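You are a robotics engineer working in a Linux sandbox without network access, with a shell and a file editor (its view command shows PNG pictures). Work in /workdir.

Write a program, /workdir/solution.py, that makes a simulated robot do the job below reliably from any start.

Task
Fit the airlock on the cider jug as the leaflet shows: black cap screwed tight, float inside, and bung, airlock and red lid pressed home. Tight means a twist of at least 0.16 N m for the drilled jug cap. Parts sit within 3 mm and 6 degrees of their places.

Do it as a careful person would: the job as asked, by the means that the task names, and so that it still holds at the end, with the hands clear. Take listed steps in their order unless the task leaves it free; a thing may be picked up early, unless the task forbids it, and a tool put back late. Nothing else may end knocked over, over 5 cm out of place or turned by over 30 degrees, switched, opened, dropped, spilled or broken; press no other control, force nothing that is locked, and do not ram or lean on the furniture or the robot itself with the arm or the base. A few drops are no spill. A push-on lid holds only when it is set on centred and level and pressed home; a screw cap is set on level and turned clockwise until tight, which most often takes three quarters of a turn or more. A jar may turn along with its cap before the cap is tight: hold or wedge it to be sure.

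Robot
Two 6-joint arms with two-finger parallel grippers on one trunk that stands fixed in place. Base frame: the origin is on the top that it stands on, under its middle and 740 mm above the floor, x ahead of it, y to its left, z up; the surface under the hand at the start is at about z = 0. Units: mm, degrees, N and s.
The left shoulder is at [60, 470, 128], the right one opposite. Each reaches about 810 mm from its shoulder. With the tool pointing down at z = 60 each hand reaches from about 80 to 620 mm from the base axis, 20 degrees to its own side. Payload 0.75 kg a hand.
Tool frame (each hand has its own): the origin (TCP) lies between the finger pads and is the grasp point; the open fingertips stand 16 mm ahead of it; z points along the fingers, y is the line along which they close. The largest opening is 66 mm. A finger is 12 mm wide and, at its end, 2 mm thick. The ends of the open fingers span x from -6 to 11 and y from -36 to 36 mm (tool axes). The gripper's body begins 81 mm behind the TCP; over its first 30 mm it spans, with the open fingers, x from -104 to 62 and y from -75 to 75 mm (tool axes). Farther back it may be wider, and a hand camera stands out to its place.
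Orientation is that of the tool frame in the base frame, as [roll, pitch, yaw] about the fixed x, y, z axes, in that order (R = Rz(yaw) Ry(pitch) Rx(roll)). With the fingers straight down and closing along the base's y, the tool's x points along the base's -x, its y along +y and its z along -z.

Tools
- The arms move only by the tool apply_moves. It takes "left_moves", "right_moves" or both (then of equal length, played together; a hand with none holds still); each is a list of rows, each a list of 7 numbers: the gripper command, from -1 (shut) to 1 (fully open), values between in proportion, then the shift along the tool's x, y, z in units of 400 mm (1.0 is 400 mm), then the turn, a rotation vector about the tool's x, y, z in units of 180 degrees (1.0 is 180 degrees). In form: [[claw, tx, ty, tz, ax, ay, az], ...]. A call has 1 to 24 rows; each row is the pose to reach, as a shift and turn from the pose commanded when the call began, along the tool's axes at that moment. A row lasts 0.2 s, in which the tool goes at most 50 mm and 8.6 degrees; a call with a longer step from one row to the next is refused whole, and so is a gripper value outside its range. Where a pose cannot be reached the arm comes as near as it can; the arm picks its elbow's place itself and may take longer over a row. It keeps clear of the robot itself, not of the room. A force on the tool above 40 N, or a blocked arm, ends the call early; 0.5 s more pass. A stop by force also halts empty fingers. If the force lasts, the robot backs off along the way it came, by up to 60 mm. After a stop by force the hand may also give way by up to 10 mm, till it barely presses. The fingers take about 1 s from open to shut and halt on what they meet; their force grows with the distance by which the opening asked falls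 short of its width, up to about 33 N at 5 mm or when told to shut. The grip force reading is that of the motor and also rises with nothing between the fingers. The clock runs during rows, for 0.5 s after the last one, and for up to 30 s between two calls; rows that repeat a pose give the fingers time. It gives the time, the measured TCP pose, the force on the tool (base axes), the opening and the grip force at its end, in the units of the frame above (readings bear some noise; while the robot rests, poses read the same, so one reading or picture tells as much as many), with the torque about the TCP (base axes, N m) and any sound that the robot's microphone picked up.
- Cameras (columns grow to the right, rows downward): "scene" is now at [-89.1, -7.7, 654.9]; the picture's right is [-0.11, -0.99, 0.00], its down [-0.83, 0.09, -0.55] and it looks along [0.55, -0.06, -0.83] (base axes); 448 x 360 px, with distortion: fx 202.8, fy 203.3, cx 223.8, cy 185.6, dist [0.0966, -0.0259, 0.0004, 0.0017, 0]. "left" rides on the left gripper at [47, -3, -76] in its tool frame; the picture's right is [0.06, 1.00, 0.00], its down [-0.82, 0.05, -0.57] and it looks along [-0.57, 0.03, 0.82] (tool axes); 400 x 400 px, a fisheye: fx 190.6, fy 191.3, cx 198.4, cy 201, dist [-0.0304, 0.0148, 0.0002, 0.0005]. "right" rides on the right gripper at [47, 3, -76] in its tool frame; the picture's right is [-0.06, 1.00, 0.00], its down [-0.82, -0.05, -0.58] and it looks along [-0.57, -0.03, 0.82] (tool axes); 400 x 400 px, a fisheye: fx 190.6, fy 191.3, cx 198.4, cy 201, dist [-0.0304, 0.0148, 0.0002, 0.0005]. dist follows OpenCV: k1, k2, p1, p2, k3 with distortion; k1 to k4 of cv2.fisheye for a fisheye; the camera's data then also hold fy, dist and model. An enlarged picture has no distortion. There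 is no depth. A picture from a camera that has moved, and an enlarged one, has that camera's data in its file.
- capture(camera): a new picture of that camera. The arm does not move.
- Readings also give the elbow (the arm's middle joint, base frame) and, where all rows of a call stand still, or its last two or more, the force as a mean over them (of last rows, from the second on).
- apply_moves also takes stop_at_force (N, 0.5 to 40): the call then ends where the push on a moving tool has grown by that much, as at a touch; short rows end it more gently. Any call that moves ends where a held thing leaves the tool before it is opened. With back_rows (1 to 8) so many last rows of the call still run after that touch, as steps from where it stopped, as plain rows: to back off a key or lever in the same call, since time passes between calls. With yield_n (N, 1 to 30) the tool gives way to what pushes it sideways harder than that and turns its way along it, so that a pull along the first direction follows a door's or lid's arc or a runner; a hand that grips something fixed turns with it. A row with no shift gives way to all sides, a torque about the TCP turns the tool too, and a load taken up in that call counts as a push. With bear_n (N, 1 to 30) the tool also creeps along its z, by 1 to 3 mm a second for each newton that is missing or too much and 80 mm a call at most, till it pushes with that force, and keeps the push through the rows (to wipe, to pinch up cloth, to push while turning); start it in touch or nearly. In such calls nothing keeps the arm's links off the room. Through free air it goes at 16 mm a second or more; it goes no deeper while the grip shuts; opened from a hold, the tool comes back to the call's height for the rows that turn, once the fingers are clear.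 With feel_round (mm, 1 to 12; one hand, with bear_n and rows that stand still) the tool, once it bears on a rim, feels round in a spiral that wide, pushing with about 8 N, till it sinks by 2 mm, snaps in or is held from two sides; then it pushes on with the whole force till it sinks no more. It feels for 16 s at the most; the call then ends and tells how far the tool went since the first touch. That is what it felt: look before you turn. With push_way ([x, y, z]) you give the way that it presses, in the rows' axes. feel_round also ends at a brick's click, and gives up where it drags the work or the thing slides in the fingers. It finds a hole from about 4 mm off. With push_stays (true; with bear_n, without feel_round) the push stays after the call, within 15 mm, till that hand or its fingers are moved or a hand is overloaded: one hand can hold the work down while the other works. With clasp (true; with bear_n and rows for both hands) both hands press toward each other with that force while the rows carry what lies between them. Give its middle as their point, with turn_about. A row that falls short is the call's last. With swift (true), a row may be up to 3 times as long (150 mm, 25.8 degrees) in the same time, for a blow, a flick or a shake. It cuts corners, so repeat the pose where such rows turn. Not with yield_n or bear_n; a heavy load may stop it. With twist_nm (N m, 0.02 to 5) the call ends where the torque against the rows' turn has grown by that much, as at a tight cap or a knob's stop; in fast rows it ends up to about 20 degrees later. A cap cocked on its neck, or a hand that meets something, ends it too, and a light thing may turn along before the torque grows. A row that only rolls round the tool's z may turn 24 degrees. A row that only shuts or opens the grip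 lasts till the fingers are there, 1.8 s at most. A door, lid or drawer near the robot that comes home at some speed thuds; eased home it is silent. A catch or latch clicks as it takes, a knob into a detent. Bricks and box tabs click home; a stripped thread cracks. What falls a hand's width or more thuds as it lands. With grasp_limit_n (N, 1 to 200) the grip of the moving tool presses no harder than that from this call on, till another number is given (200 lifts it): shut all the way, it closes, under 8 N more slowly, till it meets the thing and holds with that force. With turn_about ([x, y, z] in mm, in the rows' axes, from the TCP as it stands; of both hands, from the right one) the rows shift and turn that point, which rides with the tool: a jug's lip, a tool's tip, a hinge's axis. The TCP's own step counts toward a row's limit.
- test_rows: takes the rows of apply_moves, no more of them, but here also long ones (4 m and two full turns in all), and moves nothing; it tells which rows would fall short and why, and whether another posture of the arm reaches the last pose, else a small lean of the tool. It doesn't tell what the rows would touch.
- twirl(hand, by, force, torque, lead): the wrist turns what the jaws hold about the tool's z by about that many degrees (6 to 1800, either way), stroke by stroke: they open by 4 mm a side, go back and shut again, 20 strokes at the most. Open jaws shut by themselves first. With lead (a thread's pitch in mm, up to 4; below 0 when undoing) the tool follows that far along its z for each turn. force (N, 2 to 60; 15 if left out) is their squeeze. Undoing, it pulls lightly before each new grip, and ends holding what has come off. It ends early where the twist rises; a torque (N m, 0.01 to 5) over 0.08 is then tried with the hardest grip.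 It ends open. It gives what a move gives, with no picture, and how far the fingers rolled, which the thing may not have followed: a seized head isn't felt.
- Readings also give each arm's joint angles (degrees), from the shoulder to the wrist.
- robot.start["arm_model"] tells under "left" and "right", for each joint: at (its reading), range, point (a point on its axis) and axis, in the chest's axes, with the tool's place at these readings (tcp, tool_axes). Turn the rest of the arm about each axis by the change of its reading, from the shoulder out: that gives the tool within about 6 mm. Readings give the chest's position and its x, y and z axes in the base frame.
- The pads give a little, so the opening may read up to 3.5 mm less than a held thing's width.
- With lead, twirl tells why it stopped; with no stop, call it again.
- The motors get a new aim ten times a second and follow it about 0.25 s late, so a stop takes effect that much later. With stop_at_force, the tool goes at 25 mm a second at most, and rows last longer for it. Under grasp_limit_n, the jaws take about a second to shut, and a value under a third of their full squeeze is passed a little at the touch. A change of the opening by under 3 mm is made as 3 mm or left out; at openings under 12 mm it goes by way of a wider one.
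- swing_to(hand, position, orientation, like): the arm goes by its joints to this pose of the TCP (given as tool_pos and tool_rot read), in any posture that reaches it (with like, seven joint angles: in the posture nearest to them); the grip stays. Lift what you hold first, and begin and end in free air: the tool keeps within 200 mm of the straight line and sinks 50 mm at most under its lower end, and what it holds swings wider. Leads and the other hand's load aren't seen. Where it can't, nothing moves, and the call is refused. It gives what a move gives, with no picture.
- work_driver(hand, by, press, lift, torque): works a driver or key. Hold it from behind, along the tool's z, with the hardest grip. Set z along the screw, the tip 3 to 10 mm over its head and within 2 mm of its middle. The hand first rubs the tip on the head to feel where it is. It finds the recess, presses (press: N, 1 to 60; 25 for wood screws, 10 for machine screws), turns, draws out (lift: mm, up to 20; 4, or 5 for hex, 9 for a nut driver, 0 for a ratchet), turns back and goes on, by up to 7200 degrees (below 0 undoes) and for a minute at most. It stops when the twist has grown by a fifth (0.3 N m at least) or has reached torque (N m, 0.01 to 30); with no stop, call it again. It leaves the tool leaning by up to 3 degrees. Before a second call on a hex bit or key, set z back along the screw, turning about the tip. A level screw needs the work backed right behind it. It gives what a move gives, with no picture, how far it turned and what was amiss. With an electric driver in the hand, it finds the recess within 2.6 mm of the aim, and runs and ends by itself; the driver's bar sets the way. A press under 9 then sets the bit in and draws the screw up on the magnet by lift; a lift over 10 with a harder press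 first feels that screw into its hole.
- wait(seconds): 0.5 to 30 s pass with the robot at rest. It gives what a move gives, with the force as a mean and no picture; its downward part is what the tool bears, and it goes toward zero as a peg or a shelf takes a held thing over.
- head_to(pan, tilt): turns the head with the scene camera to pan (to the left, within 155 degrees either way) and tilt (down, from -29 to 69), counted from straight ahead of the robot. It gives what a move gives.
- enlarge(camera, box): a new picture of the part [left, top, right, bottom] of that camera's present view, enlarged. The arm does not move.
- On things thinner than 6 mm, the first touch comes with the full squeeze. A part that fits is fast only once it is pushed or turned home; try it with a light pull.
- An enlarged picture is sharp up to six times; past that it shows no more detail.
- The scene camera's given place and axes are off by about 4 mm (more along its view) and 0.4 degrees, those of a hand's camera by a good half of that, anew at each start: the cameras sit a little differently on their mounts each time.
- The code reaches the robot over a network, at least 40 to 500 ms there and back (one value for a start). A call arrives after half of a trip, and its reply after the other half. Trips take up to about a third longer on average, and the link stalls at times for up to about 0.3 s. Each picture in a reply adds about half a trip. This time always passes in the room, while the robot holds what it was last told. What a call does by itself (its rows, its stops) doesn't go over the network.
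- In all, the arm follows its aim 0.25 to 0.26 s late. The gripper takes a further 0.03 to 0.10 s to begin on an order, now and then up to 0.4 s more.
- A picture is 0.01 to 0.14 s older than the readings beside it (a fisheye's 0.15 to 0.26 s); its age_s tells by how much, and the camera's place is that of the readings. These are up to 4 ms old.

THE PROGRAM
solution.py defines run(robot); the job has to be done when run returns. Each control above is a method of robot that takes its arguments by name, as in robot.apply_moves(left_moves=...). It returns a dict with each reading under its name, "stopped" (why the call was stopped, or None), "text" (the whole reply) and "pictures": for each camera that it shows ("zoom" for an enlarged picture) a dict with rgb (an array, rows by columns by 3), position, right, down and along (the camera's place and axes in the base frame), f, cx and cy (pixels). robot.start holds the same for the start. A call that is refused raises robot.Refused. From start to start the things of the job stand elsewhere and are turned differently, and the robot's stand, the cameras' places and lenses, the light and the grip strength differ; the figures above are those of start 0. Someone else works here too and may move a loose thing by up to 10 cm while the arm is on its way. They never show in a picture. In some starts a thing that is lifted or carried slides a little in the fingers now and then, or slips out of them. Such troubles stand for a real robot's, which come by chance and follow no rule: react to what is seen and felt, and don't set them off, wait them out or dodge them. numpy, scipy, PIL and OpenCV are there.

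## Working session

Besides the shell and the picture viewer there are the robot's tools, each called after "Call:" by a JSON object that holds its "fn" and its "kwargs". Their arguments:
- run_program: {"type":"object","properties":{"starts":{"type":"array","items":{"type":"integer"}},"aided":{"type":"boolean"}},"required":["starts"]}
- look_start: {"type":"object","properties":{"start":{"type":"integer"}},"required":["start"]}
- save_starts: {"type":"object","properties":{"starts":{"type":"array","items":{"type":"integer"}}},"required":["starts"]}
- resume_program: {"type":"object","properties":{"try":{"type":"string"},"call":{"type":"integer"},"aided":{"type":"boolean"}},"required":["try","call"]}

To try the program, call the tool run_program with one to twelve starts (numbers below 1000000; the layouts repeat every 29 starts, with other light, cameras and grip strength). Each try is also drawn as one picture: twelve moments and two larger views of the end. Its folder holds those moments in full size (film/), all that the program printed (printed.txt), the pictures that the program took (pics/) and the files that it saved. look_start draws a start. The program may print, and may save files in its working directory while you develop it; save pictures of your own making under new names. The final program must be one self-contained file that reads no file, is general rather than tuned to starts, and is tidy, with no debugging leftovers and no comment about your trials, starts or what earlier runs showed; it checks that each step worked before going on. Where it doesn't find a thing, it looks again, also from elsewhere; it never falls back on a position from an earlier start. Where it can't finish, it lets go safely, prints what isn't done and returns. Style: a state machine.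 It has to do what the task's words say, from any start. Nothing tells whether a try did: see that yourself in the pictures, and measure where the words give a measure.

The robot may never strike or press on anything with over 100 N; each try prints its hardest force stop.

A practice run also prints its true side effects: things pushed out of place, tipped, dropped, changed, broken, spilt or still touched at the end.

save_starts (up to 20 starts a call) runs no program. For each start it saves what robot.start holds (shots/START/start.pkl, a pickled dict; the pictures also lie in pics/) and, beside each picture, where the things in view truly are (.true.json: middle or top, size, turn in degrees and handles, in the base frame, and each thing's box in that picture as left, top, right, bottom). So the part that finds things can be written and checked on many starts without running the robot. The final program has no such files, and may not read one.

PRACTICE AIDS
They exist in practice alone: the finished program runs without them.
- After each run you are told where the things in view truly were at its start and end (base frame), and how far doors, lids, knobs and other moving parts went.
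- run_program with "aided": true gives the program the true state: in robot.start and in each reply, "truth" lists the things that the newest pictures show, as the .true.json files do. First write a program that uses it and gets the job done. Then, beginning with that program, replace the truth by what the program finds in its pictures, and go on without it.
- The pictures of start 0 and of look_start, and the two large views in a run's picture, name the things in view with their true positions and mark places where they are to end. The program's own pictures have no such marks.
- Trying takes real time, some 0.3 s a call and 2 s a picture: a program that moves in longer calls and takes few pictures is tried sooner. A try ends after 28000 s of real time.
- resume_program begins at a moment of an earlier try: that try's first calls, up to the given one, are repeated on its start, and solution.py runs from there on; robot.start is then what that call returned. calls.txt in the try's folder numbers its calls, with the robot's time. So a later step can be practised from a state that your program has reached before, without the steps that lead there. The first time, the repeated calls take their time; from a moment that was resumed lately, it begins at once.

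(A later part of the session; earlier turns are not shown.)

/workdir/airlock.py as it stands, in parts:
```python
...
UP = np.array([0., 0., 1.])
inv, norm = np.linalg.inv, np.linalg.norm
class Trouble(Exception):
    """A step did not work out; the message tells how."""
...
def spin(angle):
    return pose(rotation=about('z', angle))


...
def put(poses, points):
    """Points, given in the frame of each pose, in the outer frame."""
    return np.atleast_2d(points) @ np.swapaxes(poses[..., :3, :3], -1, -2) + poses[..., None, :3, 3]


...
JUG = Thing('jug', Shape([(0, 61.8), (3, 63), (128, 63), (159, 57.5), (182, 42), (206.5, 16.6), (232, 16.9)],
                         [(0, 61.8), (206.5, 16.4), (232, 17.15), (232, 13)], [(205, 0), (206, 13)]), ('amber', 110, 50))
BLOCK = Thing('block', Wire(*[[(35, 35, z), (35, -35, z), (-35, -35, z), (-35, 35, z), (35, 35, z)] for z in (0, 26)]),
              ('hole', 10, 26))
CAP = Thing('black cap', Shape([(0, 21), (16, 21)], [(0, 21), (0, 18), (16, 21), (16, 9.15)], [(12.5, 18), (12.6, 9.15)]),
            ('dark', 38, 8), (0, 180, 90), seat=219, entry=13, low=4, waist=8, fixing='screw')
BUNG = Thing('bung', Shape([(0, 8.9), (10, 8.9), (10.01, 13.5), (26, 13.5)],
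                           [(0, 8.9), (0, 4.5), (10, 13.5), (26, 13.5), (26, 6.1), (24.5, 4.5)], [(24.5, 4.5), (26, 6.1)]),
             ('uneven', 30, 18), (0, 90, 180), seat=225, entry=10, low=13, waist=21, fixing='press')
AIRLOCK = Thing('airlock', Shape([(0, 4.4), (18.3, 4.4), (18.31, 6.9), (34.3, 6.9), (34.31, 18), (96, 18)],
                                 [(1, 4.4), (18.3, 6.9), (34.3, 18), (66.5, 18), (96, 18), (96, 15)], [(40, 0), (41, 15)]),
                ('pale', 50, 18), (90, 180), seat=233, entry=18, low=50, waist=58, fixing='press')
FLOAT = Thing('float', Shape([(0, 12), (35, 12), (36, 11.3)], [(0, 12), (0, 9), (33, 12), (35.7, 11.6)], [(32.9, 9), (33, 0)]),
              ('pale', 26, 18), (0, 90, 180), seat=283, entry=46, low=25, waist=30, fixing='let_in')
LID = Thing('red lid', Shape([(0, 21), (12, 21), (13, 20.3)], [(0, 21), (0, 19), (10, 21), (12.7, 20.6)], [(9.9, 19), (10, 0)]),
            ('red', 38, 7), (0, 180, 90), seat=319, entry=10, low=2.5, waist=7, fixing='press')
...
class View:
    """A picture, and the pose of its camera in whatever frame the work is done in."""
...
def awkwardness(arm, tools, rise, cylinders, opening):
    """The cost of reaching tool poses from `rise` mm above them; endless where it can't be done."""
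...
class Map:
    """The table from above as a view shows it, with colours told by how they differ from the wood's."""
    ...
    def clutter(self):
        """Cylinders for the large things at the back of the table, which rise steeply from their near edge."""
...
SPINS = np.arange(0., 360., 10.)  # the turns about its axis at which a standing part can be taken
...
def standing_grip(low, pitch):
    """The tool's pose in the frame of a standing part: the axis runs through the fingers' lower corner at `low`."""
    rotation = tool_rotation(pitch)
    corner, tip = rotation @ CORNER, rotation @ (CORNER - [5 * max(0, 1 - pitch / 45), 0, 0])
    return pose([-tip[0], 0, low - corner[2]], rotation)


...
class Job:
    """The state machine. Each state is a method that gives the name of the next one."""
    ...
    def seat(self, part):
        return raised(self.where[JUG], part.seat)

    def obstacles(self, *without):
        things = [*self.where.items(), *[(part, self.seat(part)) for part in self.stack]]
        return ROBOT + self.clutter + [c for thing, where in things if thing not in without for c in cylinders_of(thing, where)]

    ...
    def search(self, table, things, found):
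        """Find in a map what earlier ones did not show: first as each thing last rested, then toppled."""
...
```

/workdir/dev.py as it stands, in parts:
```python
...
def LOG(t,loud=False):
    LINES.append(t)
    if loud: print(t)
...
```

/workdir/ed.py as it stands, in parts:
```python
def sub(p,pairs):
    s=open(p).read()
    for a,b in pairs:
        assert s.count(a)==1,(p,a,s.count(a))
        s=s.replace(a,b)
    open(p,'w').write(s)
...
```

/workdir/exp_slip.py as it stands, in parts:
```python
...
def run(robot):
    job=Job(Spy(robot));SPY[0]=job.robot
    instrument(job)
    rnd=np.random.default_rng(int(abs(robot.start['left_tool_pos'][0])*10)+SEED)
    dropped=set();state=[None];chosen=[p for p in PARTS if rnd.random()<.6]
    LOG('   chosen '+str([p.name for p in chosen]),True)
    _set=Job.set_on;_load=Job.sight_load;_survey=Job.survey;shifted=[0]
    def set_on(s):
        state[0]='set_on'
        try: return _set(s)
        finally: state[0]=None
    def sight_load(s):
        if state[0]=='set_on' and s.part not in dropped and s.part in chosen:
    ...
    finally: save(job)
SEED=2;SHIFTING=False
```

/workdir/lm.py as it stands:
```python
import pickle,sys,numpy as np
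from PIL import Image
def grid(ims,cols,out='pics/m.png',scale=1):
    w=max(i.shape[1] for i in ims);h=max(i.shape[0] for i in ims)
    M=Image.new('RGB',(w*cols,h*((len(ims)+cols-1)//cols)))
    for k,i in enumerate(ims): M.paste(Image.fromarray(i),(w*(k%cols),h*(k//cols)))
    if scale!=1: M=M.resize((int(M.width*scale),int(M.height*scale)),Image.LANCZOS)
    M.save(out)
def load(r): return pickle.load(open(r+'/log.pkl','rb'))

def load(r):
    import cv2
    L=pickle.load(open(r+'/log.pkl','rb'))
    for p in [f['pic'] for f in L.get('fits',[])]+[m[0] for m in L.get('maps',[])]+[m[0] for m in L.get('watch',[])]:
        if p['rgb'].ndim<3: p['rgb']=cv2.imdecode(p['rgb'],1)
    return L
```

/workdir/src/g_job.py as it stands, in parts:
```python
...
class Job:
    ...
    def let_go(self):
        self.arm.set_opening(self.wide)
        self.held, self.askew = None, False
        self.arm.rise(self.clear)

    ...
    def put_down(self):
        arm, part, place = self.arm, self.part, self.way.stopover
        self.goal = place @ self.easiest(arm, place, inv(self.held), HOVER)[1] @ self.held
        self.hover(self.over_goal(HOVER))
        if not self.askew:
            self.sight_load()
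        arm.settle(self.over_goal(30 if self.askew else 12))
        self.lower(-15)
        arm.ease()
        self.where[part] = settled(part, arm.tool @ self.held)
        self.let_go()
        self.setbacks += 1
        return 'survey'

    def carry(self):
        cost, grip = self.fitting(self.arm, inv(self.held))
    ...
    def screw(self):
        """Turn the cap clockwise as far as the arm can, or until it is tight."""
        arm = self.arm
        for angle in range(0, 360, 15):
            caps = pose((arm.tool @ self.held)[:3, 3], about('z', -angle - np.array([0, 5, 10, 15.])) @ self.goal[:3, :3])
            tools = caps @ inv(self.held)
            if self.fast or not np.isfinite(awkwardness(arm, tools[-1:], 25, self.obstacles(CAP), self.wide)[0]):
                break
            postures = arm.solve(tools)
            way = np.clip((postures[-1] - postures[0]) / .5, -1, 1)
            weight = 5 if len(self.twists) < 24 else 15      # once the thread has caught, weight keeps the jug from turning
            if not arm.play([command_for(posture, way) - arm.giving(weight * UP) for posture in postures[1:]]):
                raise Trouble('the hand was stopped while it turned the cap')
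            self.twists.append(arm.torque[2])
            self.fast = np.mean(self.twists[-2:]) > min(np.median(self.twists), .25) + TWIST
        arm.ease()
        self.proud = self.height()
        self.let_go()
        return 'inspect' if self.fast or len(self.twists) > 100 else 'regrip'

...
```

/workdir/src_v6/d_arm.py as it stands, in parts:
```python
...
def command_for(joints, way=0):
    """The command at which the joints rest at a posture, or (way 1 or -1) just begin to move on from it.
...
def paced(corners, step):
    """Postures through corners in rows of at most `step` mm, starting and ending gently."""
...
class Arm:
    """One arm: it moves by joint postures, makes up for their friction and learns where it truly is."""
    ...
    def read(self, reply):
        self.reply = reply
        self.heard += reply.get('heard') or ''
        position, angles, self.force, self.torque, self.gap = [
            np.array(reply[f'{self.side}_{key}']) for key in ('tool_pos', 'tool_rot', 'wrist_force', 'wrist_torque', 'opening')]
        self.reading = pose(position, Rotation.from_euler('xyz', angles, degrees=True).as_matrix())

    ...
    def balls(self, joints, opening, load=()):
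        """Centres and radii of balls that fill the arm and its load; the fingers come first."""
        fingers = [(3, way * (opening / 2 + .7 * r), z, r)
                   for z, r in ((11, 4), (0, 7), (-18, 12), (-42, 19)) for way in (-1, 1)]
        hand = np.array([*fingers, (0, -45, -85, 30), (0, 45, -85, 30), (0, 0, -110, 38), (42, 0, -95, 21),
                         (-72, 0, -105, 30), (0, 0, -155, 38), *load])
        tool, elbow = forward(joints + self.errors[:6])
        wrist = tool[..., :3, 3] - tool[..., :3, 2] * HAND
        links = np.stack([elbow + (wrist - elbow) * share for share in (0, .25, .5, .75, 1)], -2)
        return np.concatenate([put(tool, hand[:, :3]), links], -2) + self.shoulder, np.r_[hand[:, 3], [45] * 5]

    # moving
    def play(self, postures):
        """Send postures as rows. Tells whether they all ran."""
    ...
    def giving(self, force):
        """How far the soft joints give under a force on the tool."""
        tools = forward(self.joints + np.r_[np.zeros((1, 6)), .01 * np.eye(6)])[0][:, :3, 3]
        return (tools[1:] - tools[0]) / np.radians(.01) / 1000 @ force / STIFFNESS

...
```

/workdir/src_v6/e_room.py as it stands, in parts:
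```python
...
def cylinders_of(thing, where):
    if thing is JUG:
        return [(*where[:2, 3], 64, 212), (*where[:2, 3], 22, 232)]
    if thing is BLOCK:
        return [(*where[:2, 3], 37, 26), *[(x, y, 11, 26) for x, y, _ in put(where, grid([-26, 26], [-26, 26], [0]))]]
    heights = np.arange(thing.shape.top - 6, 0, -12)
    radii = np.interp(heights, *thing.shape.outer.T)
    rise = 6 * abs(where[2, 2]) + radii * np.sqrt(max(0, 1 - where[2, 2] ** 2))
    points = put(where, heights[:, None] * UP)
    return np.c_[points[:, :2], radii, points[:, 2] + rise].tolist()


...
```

```bash
cd /workdir; grep -E "^> (screw|regrip|set_on|carry) +cap" runs/025_start186/log.txt | head -8 | cut -c1-140; grep -E "jug @|MOVED|TROUBLE|^> (pick|survey|plan)|fit#" runs/029_start215/log.txt | head -70 | cut -c1-130; grep "jug @" runs/025_start186/log.txt | head -2
```

```text
> carry      cap l c24 t36 gap 41.3 F [-0.2 -0.5 -5.9] q [-28.   1. 134. -39.  71. 139.]
> set_on     cap l c27 t42 gap 41.3 F [-7.1 12.  -6. ] q [-59.  29.  49.   8.  56.  -6.] off [-5.3  1.7 42.4]
> screw      cap l c49 t66 gap 41.0 F [-5.2  8.8 -2.2] q [-59.  27.  59.  10.  47.  -8.] off [ 0.5 -0.6  7.8]
> regrip     cap l c54 t72 gap 62.0 F [-10.6  12.4  -6.6] q [-50.  34.  42. -21.  63.  35.]
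> screw      cap l c65 t88 gap 41.3 F [ 3.1 -3.4 -0.6] q [-71.  37.  51.  59.  63. -69.] off [0.3 0.3 8.4]
> regrip     cap l c74 t100 gap 62.4 F [-12.6  11.2  -5.3] q [-43.  37.  45. -49.  66.  68.]
> screw      cap l c80 t110 gap 41.3 F [  3.9 -11.1   0.5] q [-71.  36.  51.  58.  63. -69.] off [-0.5 -0.9  9.2]
> regrip     cap l c89 t122 gap 61.6 F [-12.   11.   -5.9] q [-43.  38.  43. -48.  67.  67.]
> survey     cap l c0 t0 gap 66.0 F [ 0.4  0.  -0.1] q [-49.  -3.  80.  -0. 103. -49.]
   map#0 jug @0 (array([429., -53., 116.]), array([0., 0., 1.]))
> plan       cap l c11 t10 gap 66.0 F [ 2.3 -1.1  1.5] q [ 29. -35.  95.   0. 105.  -1.]
> pick       cap l c11 t10 gap 66.0 F [ 2.3 -1.1  1.5] q [ 29. -35.  95.   0. 105.  -1.]
   fit#0 c15 black cap q=0.85 shift [-4.4 -2.2 -9.9] tilt [-2.8 -0.9 -0.1]
   fit#1 c15 black cap q=0.42 shift [  0.7   0.6 -20.5] tilt [ 2.2 -6.6 -0.7]
   fit#2 c15 black cap q=0.42 shift [ -0.4   2.  -18.3] tilt [-7.   5.  -4.6]
   fit#3 c15 black cap q=0.43 shift [ -0.9  -1.  -19.9] tilt [ 0.8 -0.8 -5.6]
   fit#4 c15 black cap q=0.45 shift [ -6.8  -3.9 -15. ] tilt [-3.6  4.1  3.1]
   fit#5 c15 black cap q=0.62 shift [-4.5 -2.3 -9.9] tilt [2.9 0.8 0.1]
   fit#6 c15 black cap q=0.85 shift [-4.4 -2.2 -9.8] tilt [-2.9 -0.9 -0.1]
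   fit#7 c15 black cap q=0.85 shift [0. 0. 0.] tilt [-0.1 -0.  -0. ]
   fit#8 c15 black cap q=0.62 shift [-0.  -0.  -0.1] tilt [ 0.1 -0.1  0. ]
   fit#9 c18 black cap q=0.90 shift [-0.5 -1.7  0.4] tilt [-0.8 -0.  -0. ]
   MOVED c19 drilled jug cap [197.0, 252.0, 8.0]->[243.0, 297.0, 8.0]
   MOVED c20 drilled jug cap [243.0, 297.0, 8.0]->[253.0, 307.0, 8.0]
   TROUBLE pick c20: Trouble('the fingers have missed the black cap')
> survey     cap l c22 t31 gap 0.0 F [-0.7  0.  -6.3] q [-28.   5. 137. -42.  66. 144.]
   map#1 jug @0 (array([429., -53., 116.]), array([0., 0., 1.]))
> plan       cap l c31 t38 gap 0.0 F [ 0.2 -0.6 -3.9] q [ 30. -34.  96.  -0. 105.   0.]
> pick       cap l c31 t38 gap 0.0 F [ 0.2 -0.6 -3.9] q [ 30. -34.  96.  -0. 105.   0.]
   fit#10 c33 black cap q=0.87 shift [ 4.4 -9.3  6.3] tilt [-1.7 -1.3 -0. ]
   fit#11 c33 black cap q=0.57 shift [ 7.8 -5.5 -0.8] tilt [ 2.1 -1.8 -3.6]
   fit#12 c33 black cap q=0.41 shift [  3.2 -10.3  -6.2] tilt [ 2.3 -4.7 -3.7]
   fit#13 c33 black cap q=0.44 shift [  1.1 -14.   -3.2] tilt [-0.  -0.1 -3.3]
   fit#14 c33 black cap q=0.45 shift [  1.1 -11.2  -5. ] tilt [ 0.7 -1.  -4.3]
   fit#15 c33 black cap q=0.62 shift [ 4.5 -9.2  6.2] tilt [1.8 1.3 0. ]
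   fit#16 c33 black cap q=0.87 shift [ 4.5 -9.3  6.3] tilt [-1.8 -1.3 -0. ]
   fit#17 c33 black cap q=0.87 shift [ 0.  0. -0.] tilt [-0.1 -0.  -0. ]
   fit#18 c33 black cap q=0.62 shift [ 0.1  0.1 -0.1] tilt [0.1 0.  0. ]
   fit#19 c35 black cap q=0.94 shift [ 0.8 -0.2  0.3] tilt [ 0.1 -0.2 -0. ]
   fit#20 c42 black cap q=0.95 shift [-0.6  0.1  0.9] tilt [ 0.3 -0.1 -0. ]
   fit#21 c44 black cap q=0.94 shift [-0.   0.2  0. ] tilt [ 0.1 -0.1 -0. ]
   fit#22 c45 neck q=0.78 shift [12.5 10.6  1.2] tilt [ 0.3  0.4 -0. ]
   fit#23 c50 neck q=0.76 shift [-0.1  0.2  0.2] tilt [ 0.2 -0.1 -0. ]
   TROUBLE set_on c60: Trouble('the black cap is not in the fingers')
   fit#24 c64 black cap q=0.94 shift [ 0.6  1.6 -0.5] tilt [ 0.2  0.  -0. ]
   fit#25 c64 black cap q=0.49 shift [ 1.7  0.2 -0.2] tilt [2.7 1.1 0.4]
   fit#26 c64 black cap q=0.56 shift [0.3 0.3 0.8] tilt [-0.4 -6.9  1.4]
   fit#27 c64 black cap q=0.48 shift [ 1.9 -1.  -0.1] tilt [-0.9 -2.2  1. ]
   fit#28 c64 black cap q=0.56 shift [2. 2. 1.] tilt [8.7 3.2 1.5]
   fit#29 c64 black cap q=0.55 shift [ 3.4 -0.3  0.9] tilt [-1.9  1.8 -2.6]
   fit#30 c64 black cap q=0.94 shift [ 0.6  1.6 -0.5] tilt [ 0.2  0.  -0. ]
   fit#31 c64 black cap q=0.94 shift [-0.  0.  0.] tilt [ 0. -0. -0.]
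   fit#32 c64 black cap q=0.64 shift [ 0. -0. -0.] tilt [-0.  0.  0.]
   fit#33 c68 black cap q=0.96 shift [ 0.6 -0.9  0.7] tilt [-0.7  1.  -0. ]
   fit#34 c70 black cap q=0.95 shift [ 0.  0. -0.] tilt [ 0. -0.  0.]
   fit#35 c71 neck q=0.78 shift [ 0.3  0.3 -1.8] tilt [-0.4 -0.2 -0. ]
   fit#36 c74 neck q=0.80 shift [-0.4 -0.4  1.8] tilt [ 0.6  0.4 -0. ]
   fit#37 c77 black cap q=0.95 shift [ 0.  0. -0.] tilt [-0.  0.  0.]
   fit#38 c78 neck q=0.60 shift [ 0.   0.6 -0.5] tilt [ 0.5  0.1 -0. ]
   fit#39 c94 black cap q=0.96 shift [ 0.8  0.6 -1.6] tilt [ 0.1  0.1 -0. ]
   fit#40 c103 black cap q=0.97 shift [ 0.5  0.1 -1.8] tilt [-0.1  0.1 -0. ]
   fit#41 c114 black cap q=0.97 shift [ 0.  -0.4 -3. ] tilt [ 0.1  0.1 -0. ]
   fit#42 c126 black cap q=0.95 shift [-0.1  0.3 -3. ] tilt [-0.1  0.  -0. ]
   fit#43 c139 black cap q=0.97 shift [-0.  -0.1 -0.1] tilt [-0.2  0.1 -0. ]
   fit#44 c151 black cap q=0.94 shift [-0.3 -0.6 -2.3] tilt [ 0.1  0.1 -0. ]
   fit#45 c164 black cap q=0.97 shift [ 0.2  0.8 -2.8] tilt [-0.2  0.  -0. ]
   fit#46 c176 black cap q=0.97 shift [-1.  -0.9  0.5] tilt [ 0.3  0.1 -0. ]
   fit#47 c190 black cap q=0.93 shift [ 1.3  1.5 -3.4] tilt [ 0.   0.1 -0. ]
   fit#48 c198 black cap q=0.96 shift [-1.  -1.1  2. ] tilt [ 0.2  0.1 -0. ]
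   fit#49 c210 black cap q=0.97 shift [ 0.3 -0.3 -4.3] tilt [-0.2  0.2 -0. ]
   fit#50 c223 black cap q=0.96 shift [-0.8  0.7 -2.8] tilt [-0.3  0.1 -0. ]
   fit#51 c236 black cap q=0.97 shift [ 1.1 -0.2 -3.4] tilt [-0.1  0.2 -0. ]
   fit#52 c246 black cap q=0.97 shift [-0.3 -1.5  1. ] tilt [-0.   0.4 -0. ]
   fit#53 c261 black cap q=0.93 shift [ 0.1  1.7 -2.9] tilt [-0.2 -0.  -0. ]
   fit#54 c271 black cap q=0.95 shift [-0.5 -0.4  0.2] tilt [ 0.1 -0.1 -0. ]
   fit#55 c282 black cap q=0.98 shift [ 0.9  0.6 -2.6] tilt [-0.1  0.1 -0. ]
   fit#56 c294 black cap q=0.98 shift [-0.3 -0.5 -1.4] tilt [-0.2  0.2 -0. ]
   fit#57 c304 black cap q=0.95 shift [-0.9 -0.2  0. ] tilt [ 0.2 -0.  -0. ]
   map#0 jug @0 (array([425., -60., 116.]), array([0., 0., 1.]))
   map#1 jug @0 (array([428., -59., 116.]), array([0., 0., 1.]))
```

```bash
cd /workdir; cat dv.py | head -40; cat > q8.py <<'EOF'
from dv import *
import os
L=load('runs/029_start215')
st=pickle.load(open('shots/0/start.pkl','rb'))
class R: start=st
job=Job(R)
for k in (0,1):
    pic,cam,truth=L['maps'][k]
    pic=dict(pic,rgb=cv2.imdecode(pic['rgb'],1)) if pic['rgb'].ndim<3 else pic
    m=Map(View(pic,cam));found={}
    job.search(m,[JUG,AIRLOCK,CAP,LID,FLOAT,BLOCK,BUNG],found)
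    print({t.name:w[:2,3].round().tolist() for t,w in found.items()})
    job.clutter=m.clutter();print(np.array(job.clutter).round().tolist())
    arm=job.arms[0]
    for pitch in range(0,61,10):
        grips=spin(SPINS)@standing_grip(CAP.low,pitch)
        costs=awkwardness(arm,job.seat(CAP)@grips,35,job.obstacles(CAP),job.wide)
        print(pitch,' '.join('.' if not np.isfinite(c) else f'{c:.1f}' for c in costs))
EOF
python3 q8.py
```

```text
from airlock import *
from lm import load,grid as tiles
import time,pickle,sys,glob
np.set_printoptions(precision=2,suppress=True,linewidth=220)
def draw(view,items,scale=1.5,covers=(),gamma=.8):
    im=cv2.resize((255*(view.rgb/255)**gamma).astype(np.uint8),None,fx=scale,fy=scale,interpolation=cv2.INTER_CUBIC)
    for i,(shape,T) in enumerate(items):
        P,U,N=view.outline(shape,T,[*covers,*items[:i],*items[i+1:]] if not isinstance(shape,Wire) else (),6)
        for u in U: cv2.circle(im,tuple(int(k) for k in np.round((u+.5)*scale-.5)),1,[(0,255,0),(0,0,255),(255,0,255)][i%3],-1)
    return im
def label(im,t):
    cv2.putText(im,t,(4,16),0,.5,(0,0,0),3);cv2.putText(im,t,(4,16),0,.5,(255,255,0),1);return im
NAMES={'cider jug':JUG,'drilled jug cap':CAP,'rubber bung':BUNG,'airlock':AIRLOCK,'airlock float':FLOAT,'airlock lid':LID}
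def truepose(t):
    R=about('z',t['yaw'])@about('y',-t['tilt']) if t['tilt']>20 else np.eye(3)
    return pose(np.array(t['centre'])-R[:,2]*t['size'][2]/2,R)
{'jug': [429.0, -53.0], 'airlock': [385.0, 104.0], 'black cap': [200.0, 260.0], 'red lid': [267.0, -8.0], 'float': [143.0, -204.0], 'block': [241.0, -163.0], 'bung': [108.0, -3.0]}
[[640.0, 140.0, 28.0, 198.0], [640.0, 260.0, 28.0, 265.0], [640.0, 300.0, 28.0, 265.0], [640.0, 340.0, 28.0, 265.0], [640.0, 380.0, 28.0, 265.0], [640.0, 420.0, 28.0, 265.0], [640.0, 460.0, 28.0, 265.0], [640.0, 500.0, 28.0, 265.0], [640.0, 540.0, 28.0, 254.0], [640.0, 580.0, 28.0, 242.0], [610.0, 140.0, 28.0, 114.0], [610.0, 180.0, 28.0, 265.0], [610.0, 220.0, 28.0, 265.0], [610.0, 260.0, 28.0, 265.0], [610.0, 300.0, 28.0, 265.0], [610.0, 340.0, 28.0, 265.0], [610.0, 380.0, 28.0, 265.0], [610.0, 420.0, 28.0, 265.0], [610.0, 460.0, 28.0, 242.0], [610.0, 500.0, 28.0, 220.0], [610.0, 540.0, 28.0, 170.0], [610.0, 580.0, 28.0, 158.0], [580.0, 180.0, 28.0, 265.0], [580.0, 220.0, 28.0, 265.0], [580.0, 260.0, 28.0, 265.0], [580.0, 300.0, 28.0, 265.0], [580.0, 340.0, 28.0, 248.0], [580.0, 380.0, 28.0, 214.0], [580.0, 420.0, 28.0, 186.0], [580.0, 460.0, 28.0, 158.0], [580.0, 500.0, 28.0, 136.0], [580.0, 540.0, 28.0, 86.0], [550.0, 180.0, 28.0, 259.0], [550.0, 220.0, 28.0, 248.0], [550.0, 260.0, 28.0, 220.0], [550.0, 300.0, 28.0, 186.0], [550.0, 340.0, 28.0, 164.0], [550.0, 380.0, 28.0, 130.0], [550.0, 420.0, 28.0, 102.0], [520.0, 180.0, 28.0, 175.0], [520.0, 220.0, 28.0, 164.0], [520.0, 260.0, 28.0, 136.0], [520.0, 300.0, 28.0, 102.0], [490.0, 180.0, 28.0, 91.0]]
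0 . . . . . . . . . . . . . . . . . . . . . . . . . . . . . . . . . . . .
10 . . . . . . . . . . . . . . . . . . . . . . . . . . . . . . . . . . . .
20 . . . . . . . . . . . . . . . . . . . . . . . . . . . . . . . . . . . .
30 . . . . . . . . . . . . . . . . . . . . . . . . . . . . . . . . . . . .
40 . . . . . . . . . . . . . . . . . . . . . . . . . . . . . 1.8 1.5 1.5 1.8 . . .
50 . . . . . . . . . . . . . . . . . . . . . . . . . . . 1.4 1.1 1.0 1.0 1.0 1.0 1.1 1.4 .
60 . . . . . . . . . . . . . . . . . . . . . . . . . . 1.3 1.1 1.1 1.1 1.5 1.5 1.1 1.1 1.1 1.2
{'jug': [429.0, -53.0], 'airlock': [385.0, 104.0], 'black cap': [257.0, 315.0], 'red lid': [267.0, -8.0], 'float': [143.0, -204.0], 'block': [246.0, -163.0], 'bung': [108.0, -3.0]}
[[640.0, 140.0, 28.0, 198.0], [640.0, 260.0, 28.0, 265.0], [640.0, 300.0, 28.0, 265.0], [640.0, 340.0, 28.0, 265.0], [640.0, 380.0, 28.0, 265.0], [640.0, 420.0, 28.0, 265.0], [640.0, 460.0, 28.0, 265.0], [640.0, 500.0, 28.0, 265.0], [640.0, 540.0, 28.0, 254.0], [640.0, 580.0, 28.0, 242.0], [610.0, 140.0, 28.0, 114.0], [610.0, 180.0, 28.0, 265.0], [610.0, 220.0, 28.0, 265.0], [610.0, 260.0, 28.0, 265.0], [610.0, 300.0, 28.0, 265.0], [610.0, 340.0, 28.0, 265.0], [610.0, 380.0, 28.0, 265.0], [610.0, 420.0, 28.0, 265.0], [610.0, 460.0, 28.0, 242.0], [610.0, 500.0, 28.0, 214.0], [610.0, 540.0, 28.0, 170.0], [610.0, 580.0, 28.0, 158.0], [580.0, 180.0, 28.0, 265.0], [580.0, 220.0, 28.0, 265.0], [580.0, 260.0, 28.0, 265.0], [580.0, 300.0, 28.0, 265.0], [580.0, 340.0, 28.0, 242.0], [580.0, 380.0, 28.0, 214.0], [580.0, 420.0, 28.0, 186.0], [580.0, 460.0, 28.0, 158.0], [580.0, 500.0, 28.0, 130.0], [580.0, 540.0, 28.0, 86.0], [550.0, 180.0, 28.0, 259.0], [550.0, 220.0, 28.0, 248.0], [550.0, 260.0, 28.0, 220.0], [550.0, 300.0, 28.0, 186.0], [550.0,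 340.0, 28.0, 158.0], [550.0, 380.0, 28.0, 130.0], [550.0, 420.0, 28.0, 102.0], [520.0, 180.0, 28.0, 175.0], [520.0, 220.0, 28.0, 164.0], [520.0, 260.0, 28.0, 136.0], [520.0, 300.0, 28.0, 102.0], [490.0, 180.0, 28.0, 91.0]]
0 . . . . . . . . . . . . . . . . . . . . . . . . . . . . . . . . . . . .
10 . . . . . . . . . . . . . . . . . . . . . . . . . . . . . . . . . . . .
20 . . . . . . . . . . . . . . . . . . . . . . . . . . . . . . . . . . . .
30 . . . . . . . . . . . . . . . . . . . . . . . . . . . . . . . . . . . .
40 . . . . . . . . . . . . . . . . . . . . . . . . . . . . . 1.8 1.5 1.5 1.8 . . .
50 . . . . . . . . . . . . . . . . . . . . . . . . . . . 1.4 1.1 1.0 1.0 1.0 1.0 1.1 1.4 .
60 . . . . . . . . . . . . . . . . . . . . . . . . . . 1.3 1.1 1.1 1.1 1.5 1.5 1.1 1.1 1.1 1.2
```

```bash
cd /workdir; cat > q9.py <<'EOF'
from dv import *
for r in sorted(glob.glob('runs/02[5-9]*')):
    try: F=load(r)['fits']
    except Exception as e: continue
    z=[round(f['T'][2,3],1) for f in F if f['name']=='neck']
    print(r[5:],z[-1:] ,end='; ')
EOF
python3 q9.py
```

```text
025_start186 [np.float64(1.6)]; 025_start187 [np.float64(1.6)]; 025_start188 [np.float64(-1.0)]; 025_start189 [np.float64(-1.4)]; 025_start190 [np.float64(0.9)]; 025_start191 [np.float64(-0.1)]; 025_start192 [np.float64(2.0)]; 025_start193 [np.float64(-0.5)]; 025_start194 [np.float64(0.1)]; 025_start195 [np.float64(-0.4)]; 025_start196 [np.float64(0.7)]; 025_start197 [np.float64(2.3)]; 026_start198 [np.float64(0.9)]; 026_start199 [np.float64(0.2)]; 026_start200 [np.float64(1.4)]; 026_start201 [np.float64(2.1)]; 026_start202 [np.float64(0.6)]; 026_start203 [np.float64(-0.2)]; 026_start204 [np.float64(-0.0)]; 026_start205 [np.float64(1.2)]; 027_start206 [np.float64(-1.0)]; 027_start207 [np.float64(0.2)];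 027_start208 [np.float64(-0.8)]; 027_start209 [np.float64(0.3)]; 027_start210 [np.float64(0.1)]; 027_start211 [np.float64(0.7)]; 028_start206 [np.float64(1.8)]; 028_start211 [np.float64(1.0)]; 028_start212 [np.float64(-0.3)]; 028_start213 [np.float64(0.7)]; 029_start212 [np.float64(1.5)]; 029_start213 [np.float64(0.7)]; 029_start214 [np.float64(0.3)]; 029_start215 [np.float64(0.0)]; 029_start216 [np.float64(1.1)]; 029_start217 [np.float64(0.3)]; 
```

```bash
cd /workdir; python3 - <<'EOF'
from ed import *
sub('/workdir/src/d_arm.py',[("links], -2) + self.shoulder, np.r_[hand[:, 3], [45] * 5]","links], -2)\n        return centres + self.shoulder + self.errors[6:], np.r_[hand[:, 3], [45] * 5]"),
("        return np.concatenate([put(tool, hand[:, :3]), links]","        centres = np.concatenate([put(tool, hand[:, :3]), links]")])
sub('/workdir/src/e_room.py',[("[(*where[:2, 3], 64, 212), (*where[:2, 3], 22, 232)]","[(*where[:2, 3], radius, where[2, 3] + top) for radius, top in ((64, 212), (22, 232))]")])
sub('/workdir/src/g_job.py',[("""            if not arm.play([command_for(posture, way) - arm.giving(weight * UP) for posture in postures[1:]]):
""","""            commands = [command_for(posture, way) - arm.giving(weight * UP) for posture in postures[1:]]
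            if not arm.play(paced([arm.aim, *commands], 15)):
"""),
("""        self.let_go()
        return 'inspect' if self.fast or len(self.twists) > 100 else 'regrip'
""","""        self.let_go()
        if not angle and not self.fast:
            raise Trouble('the hand has no room to turn the cap')
        return 'inspect' if self.fast or len(self.twists) > 100 else 'regrip'
""")])
EOF
./build.sh; sed -n '/def balls(/,/# moving/p' src/d_arm.py
python3 - <<'EOF'
import re
s=open('/workdir/exp_slip.py').read()
s=s.replace("SEED=2;SHIFTING=False","SEED=2;SHIFTING=False")
open('/workdir/exp_slip.py','w').write(s)
t=s.replace("if rnd.random()<.6]","if rnd.random()<0]").replace("SHIFTING=False","SHIFTING=True")
open('/workdir/exp_shift.py','w').write(t)
EOF
cat >> dev.py <<'EOF'

_learn=Arm.learn
def learn(self,*a):
    r=_learn(self,*a)
    LOG(f'   errors {self.side[0]} {self.errors.round(1)}')
    return r
Arm.learn=learn
EOF
cp exp_shift.py solution.py
```

```text
    def balls(self, joints, opening, load=()):
        """Centres and radii of balls that fill the arm and its load; the fingers come first."""
        fingers = [(3, way * (opening / 2 + .7 * r), z, r)
                   for z, r in ((11, 4), (0, 7), (-18, 12), (-42, 19)) for way in (-1, 1)]
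        hand = np.array([*fingers, (0, -45, -85, 30), (0, 45, -85, 30), (0, 0, -110, 38), (42, 0, -95, 21),
                         (-72, 0, -105, 30), (0, 0, -155, 38), *load])
        tool, elbow = forward(joints + self.errors[:6])
        wrist = tool[..., :3, 3] - tool[..., :3, 2] * HAND
        links = np.stack([elbow + (wrist - elbow) * share for share in (0, .25, .5, .75, 1)], -2)
        centres = np.concatenate([put(tool, hand[:, :3]), links], -2)
        return centres + self.shoulder + self.errors[6:], np.r_[hand[:, 3], [45] * 5]

    # moving
```

Call:
{"fn": "run_program", "kwargs": {"starts": [215,204,201,218,219,220], "aided": true}}

```text
start 215: the program ran to its end; ended at 532 s after 465 calls; force stops 0; side effects: none; picture: runs/030_start215/film.png
truly, at the start (base frame, mm): cider jug middle [425.0, -59.0, 116.0], turned 136.0 degrees; airlock float middle [141.0, -211.0, 18.0], turned -169.0 degrees; drilled jug cap middle [197.0, 252.0, 8.0], turned -163.0 degrees; rubber bung middle [105.0, -10.0, 13.0], turned 160.0 degrees; airlock middle [335.0, 85.0, 18.0], turned 15.0 degrees; airlock lid middle [264.0, -15.0, 7.0], turned 46.0 degrees; airlock block middle [250.0, -170.0, 13.0], turned -90.0 degrees; leaflet middle [613.0, 340.0, 133.0], turned -105.0 degrees
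truly, at the end (base frame, mm): cider jug middle [408.0, -62.0, 116.0], turned 110.0 degrees; airlock float middle [409.0, -63.0, 301.0], turned -102.0 degrees; drilled jug cap middle [408.0, -62.0, 227.0], turned -83.0 degrees; rubber bung middle [408.0, -62.0, 238.0], turned 73.0 degrees; airlock middle [408.0, -62.0, 282.0], turned -135.0 degrees; airlock lid middle [408.0, -62.0, 326.0], turned 102.0 degrees
   chosen []
   SHIFTED jug [-33. -10.   0.]
   SHIFTED black cap [34. -0.  0.]
   MOVED c16 drilled jug cap [197.0, 252.0, 8.0]->[169.0, 317.0, 8.0]
pick: the black cap is not where it was
The airlock is fitted.

start 204: the program ran to its end; ended at 790 s after 562 calls; force stops 0; side effects: none; picture: runs/030_start204/film.png
truly, at the start (base frame, mm): cider jug middle [323.0, 226.0, 116.0], turned -66.0 degrees; airlock float middle [349.0, -230.0, 18.0], turned 119.0 degrees; drilled jug cap middle [332.0, -29.0, 8.0], turned -14.0 degrees; rubber bung middle [129.0, -106.0, 13.0], turned -95.0 degrees; airlock middle [243.0, -36.0, 18.0], turned -72.0 degrees; airlock lid middle [293.0, -358.0, 7.0], turned -168.0 degrees; leaflet middle [554.0, 332.0, 133.0], turned -83.0 degrees; airlock block middle [200.0, -220.0, 13.0], turned -90.0 degrees; scrumpy bottle middle [640.0, -550.0, 125.0], turned -76.0 degrees; scrumpy bottle middle [620.0, -650.0, 125.0], turned -101.0 degrees
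truly, at the end (base frame, mm): cider jug middle [280.0, 137.0, 116.0], turned -95.0 degrees; airlock float middle [281.0, 136.0, 301.0], turned 96.0 degrees; drilled jug cap middle [280.0, 137.0, 227.0], turned -114.0 degrees; rubber bung middle [280.0, 137.0, 238.0], turned -36.0 degrees; airlock middle [280.0, 137.0, 282.0], turned -69.0 degrees; airlock lid middle [280.0, 137.0, 326.0], turned 161.0 degrees
   chosen []
   SHIFTED jug [30. 16.  0.]
   SHIFTED black cap [ 9. 25.  0.]
   MOVED c13 cider jug [323.0, 226.0, 116.0]->[290.0, 182.0, 116.0]
   MOVED c14 cider jug [290.0, 182.0, 116.0]->[265.0, 149.0, 116.0]
pick: the jug has been moved
The airlock is fitted.

start 201: the program ran to its end; ended at 512 s after 413 calls; force stops 0; side effects: none; picture: runs/030_start201/film.png
truly, at the start (base frame, mm): cider jug middle [332.0, -14.0, 116.0], turned -162.0 degrees; airlock float middle [260.0, -305.0, 18.0], turned 94.0 degrees; drilled jug cap middle [399.0, 133.0, 8.0], turned 74.0 degrees; rubber bung middle [122.0, 49.0, 13.0], turned 29.0 degrees; airlock middle [475.0, -230.0, 18.0], turned 77.0 degrees; airlock lid middle [56.0, -134.0, 7.0], turned 69.0 degrees; airlock block middle [250.0, -220.0, 13.0], turned -90.0 degrees; leaflet middle [591.0, 222.0, 133.0], turned -102.0 degrees
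truly, at the end (base frame, mm): cider jug middle [332.0, -14.0, 116.0], turned -163.0 degrees; airlock float middle [331.0, -14.0, 301.0], turned -167.0 degrees; drilled jug cap middle [332.0, -14.0, 227.0], turned 22.0 degrees; rubber bung middle [332.0, -14.0, 238.0], turned 92.0 degrees; airlock middle [332.0, -14.0, 282.0], turned -127.0 degrees; airlock lid middle [332.0, -14.0, 326.0], turned -12.0 degrees
   chosen []
   SHIFTED jug [-26. -19.   0.]
   SHIFTED black cap [-16. -24.   0.]
carry: the airlock is not where it was
The airlock is fitted.

start 218: the program ran to its end; ended at 395 s after 371 calls; force stops 0; side effects: none; picture: runs/030_start218/film.png
truly, at the start (base frame, mm): cider jug middle [247.0, 96.0, 116.0], turned -18.0 degrees; airlock float middle [246.0, -280.0, 18.0], turned 152.0 degrees; drilled jug cap middle [88.0, 212.0, 8.0], turned -139.0 degrees; rubber bung middle [355.0, 268.0, 13.0], turned 16.0 degrees; airlock middle [271.0, -46.0, 18.0], turned -3.0 degrees; airlock lid middle [517.0, -68.0, 7.0], turned -93.0 degrees; leaflet middle [540.0, 263.0, 133.0], turned -95.0 degrees; scrumpy bottle middle [670.0, -550.0, 125.0], turned -101.0 degrees
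truly, at the end (base frame, mm): cider jug middle [251.0, 115.0, 116.0], turned -17.0 degrees; drilled jug cap middle [251.0, 115.0, 227.0], turned 154.0 degrees; rubber bung middle [251.0, 115.0, 238.0], turned 12.0 degrees; airlock middle [251.0, 115.0, 282.0], turned -135.0 degrees; airlock lid middle [251.0, 115.0, 326.0], turned -16.0 degrees
   chosen []
   SHIFTED jug [-18.  23.   0.]
   SHIFTED black cap [29. 13.  0.]
The airlock is fitted.

start 219: the program ran to its end; ended at 495 s after 373 calls; force stops 0; side effects: none; picture: runs/030_start219/film.png
truly, at the start (base frame, mm): cider jug middle [321.0, 67.0, 116.0], turned 168.0 degrees; airlock float middle [232.0, -262.0, 18.0], turned 177.0 degrees; drilled jug cap middle [138.0, 290.0, 8.0], turned -71.0 degrees; rubber bung middle [292.0, 326.0, 13.0], turned 108.0 degrees; airlock middle [68.0, 144.0, 18.0], turned 4.0 degrees; airlock lid middle [202.0, -11.0, 7.0], turned -10.0 degrees; leaflet middle [482.0, 425.0, 133.0], turned -78.0 degrees; scrumpy bottle middle [570.0, -550.0, 125.0], turned -101.0 degrees; scrumpy bottle middle [590.0, -450.0, 125.0], turned -76.0 degrees
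truly, at the end (base frame, mm): cider jug middle [321.0, 67.0, 116.0], turned 169.0 degrees; airlock float middle [323.0, 67.0, 301.0], turned -94.0 degrees; drilled jug cap middle [321.0, 67.0, 227.0], turned 29.0 degrees; rubber bung middle [321.0, 67.0, 238.0], turned -1.0 degrees; airlock middle [321.0, 67.0, 282.0], turned 112.0 degrees; airlock lid middle [321.0, 67.0, 326.0], turned -40.0 degrees; leaflet middle [482.0, 425.0, 133.0], turned -78.0 degrees; scrumpy bottle middle [570.0, -550.0, 125.0], turned -101.0 degrees
   chosen []
   SHIFTED jug [-25. -25.   0.]
   SHIFTED black cap [-9. 31.  0.]
pick: the black cap is not where it was
   MOVED c30 drilled jug cap [138.0, 290.0, 8.0]->[170.0, 340.0, 8.0]
   MOVED c31 drilled jug cap [170.0, 340.0, 8.0]->[187.0, 367.0, 8.0]
pick: the black cap is not where it was
The airlock is fitted.

start 220: the program ran to its end; ended at 573 s after 450 calls; force stops 0; side effects: none; picture: runs/030_start220/film.png
truly, at the start (base frame, mm): cider jug middle [369.0, 131.0, 116.0], turned 117.0 degrees; airlock float middle [227.0, -181.0, 18.0], turned -100.0 degrees; drilled jug cap middle [181.0, 173.0, 8.0], turned -69.0 degrees; rubber bung middle [352.0, 408.0, 13.0], turned 47.0 degrees; airlock middle [309.0, -172.0, 18.0], turned 78.0 degrees; airlock lid middle [390.0, -149.0, 7.0], turned -115.0 degrees; airlock block middle [250.0, -20.0, 13.0], turned -90.0 degrees; scrumpy bottle middle [670.0, -450.0, 125.0], turned -101.0 degrees
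truly, at the end (base frame, mm): cider jug middle [369.0, 131.0, 116.0], turned 116.0 degrees; airlock float middle [369.0, 133.0, 301.0], turned -59.0 degrees; drilled jug cap middle [369.0, 131.0, 227.0], turned -128.0 degrees; rubber bung middle [369.0, 131.0, 238.0], turned 71.0 degrees; airlock middle [369.0, 131.0, 282.0], turned -123.0 degrees; airlock lid middle [369.0, 131.0, 326.0], turned -117.0 degrees
   chosen []
   SHIFTED jug [-31.  12.   0.]
   SHIFTED black cap [29. 15.  0.]
The airlock is fitted.
```

```bash
cd /workdir; cat > q10.py <<'EOF'
from dv import *
import re
for r in sys.argv[1:]:
    L=load(r);st=[(int(m[2]),m[0]+' '+m[1]) for m in re.findall(r'^> (\w+) +(\w+) \w c(\d+)',open(r+'/log.txt').read(),re.M)]
    last=None;out=[]
    for n,name,k,rep in L['calls']:
        for t in rep.get('truth') or []:
            if t['name']=='cider jug':
                c=np.r_[t['centre'][:2],t['yaw']]
                if last is None or norm(c[:2]-last[:2])>2.5 or abs((c[2]-last[2]+180)%360-180)>3:
                    s=[b for a,b in st if a<n][-1]
                    out.append(f'c{n} {s} {c.round().astype(int).tolist()}');last=c
    print(r[5:],'; '.join(out))
EOF
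python3 q10.py runs/030_start215 runs/030_start204 runs/030_start218; for s in 215 204 218; do grep -E "errors" runs/030_start$s/log.txt | awk 'NR%6==3' | head -6; grep -E "twists" runs/030_start$s/log.txt; done
```

```text
030_start215 c1 survey cap [425, -59, 136]; c134 screw cap [422, -59, 133]; c210 screw cap [419, -60, 131]; c224 screw cap [413, -62, 123]; c225 screw cap [408, -62, 110]
030_start204 c1 survey cap [323, 226, -66]; c13 pick cap [290, 182, -67]; c14 pick cap [265, 149, -68]; c231 screw cap [267, 147, -71]; c232 screw cap [274, 143, -79]; c247 screw cap [277, 141, -83]; c248 screw cap [281, 137, -95]
030_start218 c1 survey cap [247, 96, -18]; c212 pick lock [249, 106, -17]; c216 pick lock [251, 115, -17]
   errors l [ 0.7  0.6 -1.8  3.9  4.8  4.3  4.2 -8.   3.7]
   errors r [ 0.7  0.5 -0.4 -1.3 -1.5  3.2 -0.1  1.5  0.2]
   errors r [ 0.4  1.6 -1.  -2.5 -1.4  4.2  7.6  4.4  3.6]
   errors r [ 0.3  1.9 -0.9 -1.1 -1.9  2.8  9.3  3.6  7.2]
   errors r [ 0.7  2.  -0.5 -2.3 -2.   4.2  9.2  4.1 10.3]
   twists 2 [0.12 0.15] proud 5.4
   twists 8 [0.11 0.07 0.06 0.14 0.12 0.09] proud 4.0
   twists 14 [0.12 0.09 0.06 0.08 0.12 0.11] proud 4.2
   twists 20 [0.11 0.07 0.04 0.09 0.11 0.1 ] proud 2.0
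   twists 24 [0.11 0.1  0.1  0.05 0.07 0.1 ] proud 5.6
   twists 30 [0.03 0.15 0.1  0.17 0.07 0.04] proud -1.1
   twists 34 [0.07 0.04 0.14 0.12 0.11 0.15] proud 1.0
   twists 38 [0.11 0.15 0.1  0.12 0.04 0.16] proud -2.7
   twists 44 [0.1  0.1  0.13 0.09 0.07 0.04] proud -3.8
   twists 48 [0.07 0.04 0.09 0.12 0.08 0.38] proud 1.5
   twists 50 [0.09 0.12 0.08 0.38 0.33 0.54] proud 1.7
   errors r [-0.4 -0.2 -0.   2.1  0.1 -1.2 -0.2 -0.9 -0.3]
   errors l [-0.4 -0.5  0.2 -0.4  1.7  1.6 -4.   1.8 -0.8]
   errors r [ 0.4  0.1 -0.3  3.1  1.3 -2.2 -0.6  2.7 -1.3]
   errors l [ 0.1  0.   0.3 -0.4 -0.2  1.7 -2.4 -0.5 -0.6]
   errors l [-0.   0.1  0.2  1.  -0.5  0.1 -2.7 -1.2 -0.2]
   twists 2 [0.21 0.24] proud 8.8
   twists 7 [0.24 0.16 0.11 0.14 0.2  0.16] proud 10.7
   twists 12 [0.16 0.15 0.12 0.12 0.24 0.19] proud 9.4
   twists 17 [0.19 0.15 0.12 0.1  0.23 0.24] proud 6.0
   twists 22 [0.24 0.18 0.1  0.09 0.22 0.18] proud 5.6
   twists 27 [0.18 0.1  0.14 0.19 0.3  0.21] proud 4.3
   twists 32 [0.21 0.18 0.15 0.19 0.31 0.27] proud 0.6
   twists 37 [0.27 0.16 0.16 0.21 0.34 0.26] proud -0.1
   twists 42 [0.26 0.2  0.14 0.19 0.3  0.25] proud 1.6
   twists 47 [0.25 0.19 0.14 0.2  0.35 0.26] proud -0.3
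   twists 49 [0.14 0.2  0.35 0.26 0.26 0.2 ] proud -0.5
   twists 51 [0.35 0.26 0.26 0.2  0.4  0.66] proud -2.0
   errors l [ 2.2 -0.9  0.7  1.  -0.1 -2.8  0.3  2.5  0.4]
   errors l [-1.  -2.3  0.9 -0.7  1.2 -0.4 -2.5  6.3 -6.2]
   errors r [ 1.5  0.1  0.1 -0.2  0.7 -3.  -2.9  0.3 -0.6]
   errors r [ 2.2  0.4 -0.  -2.1  1.9 -0.8 -3.2  0.5  1.8]
   twists 7 [0.15 0.18 0.23 0.18 0.18 0.16] proud 12.2
   twists 29 [0.12 0.17 0.17 0.17 0.18 0.2 ] proud 8.1
   twists 49 [0.13 0.14 0.14 0.25 0.45 0.52] proud 2.6
```

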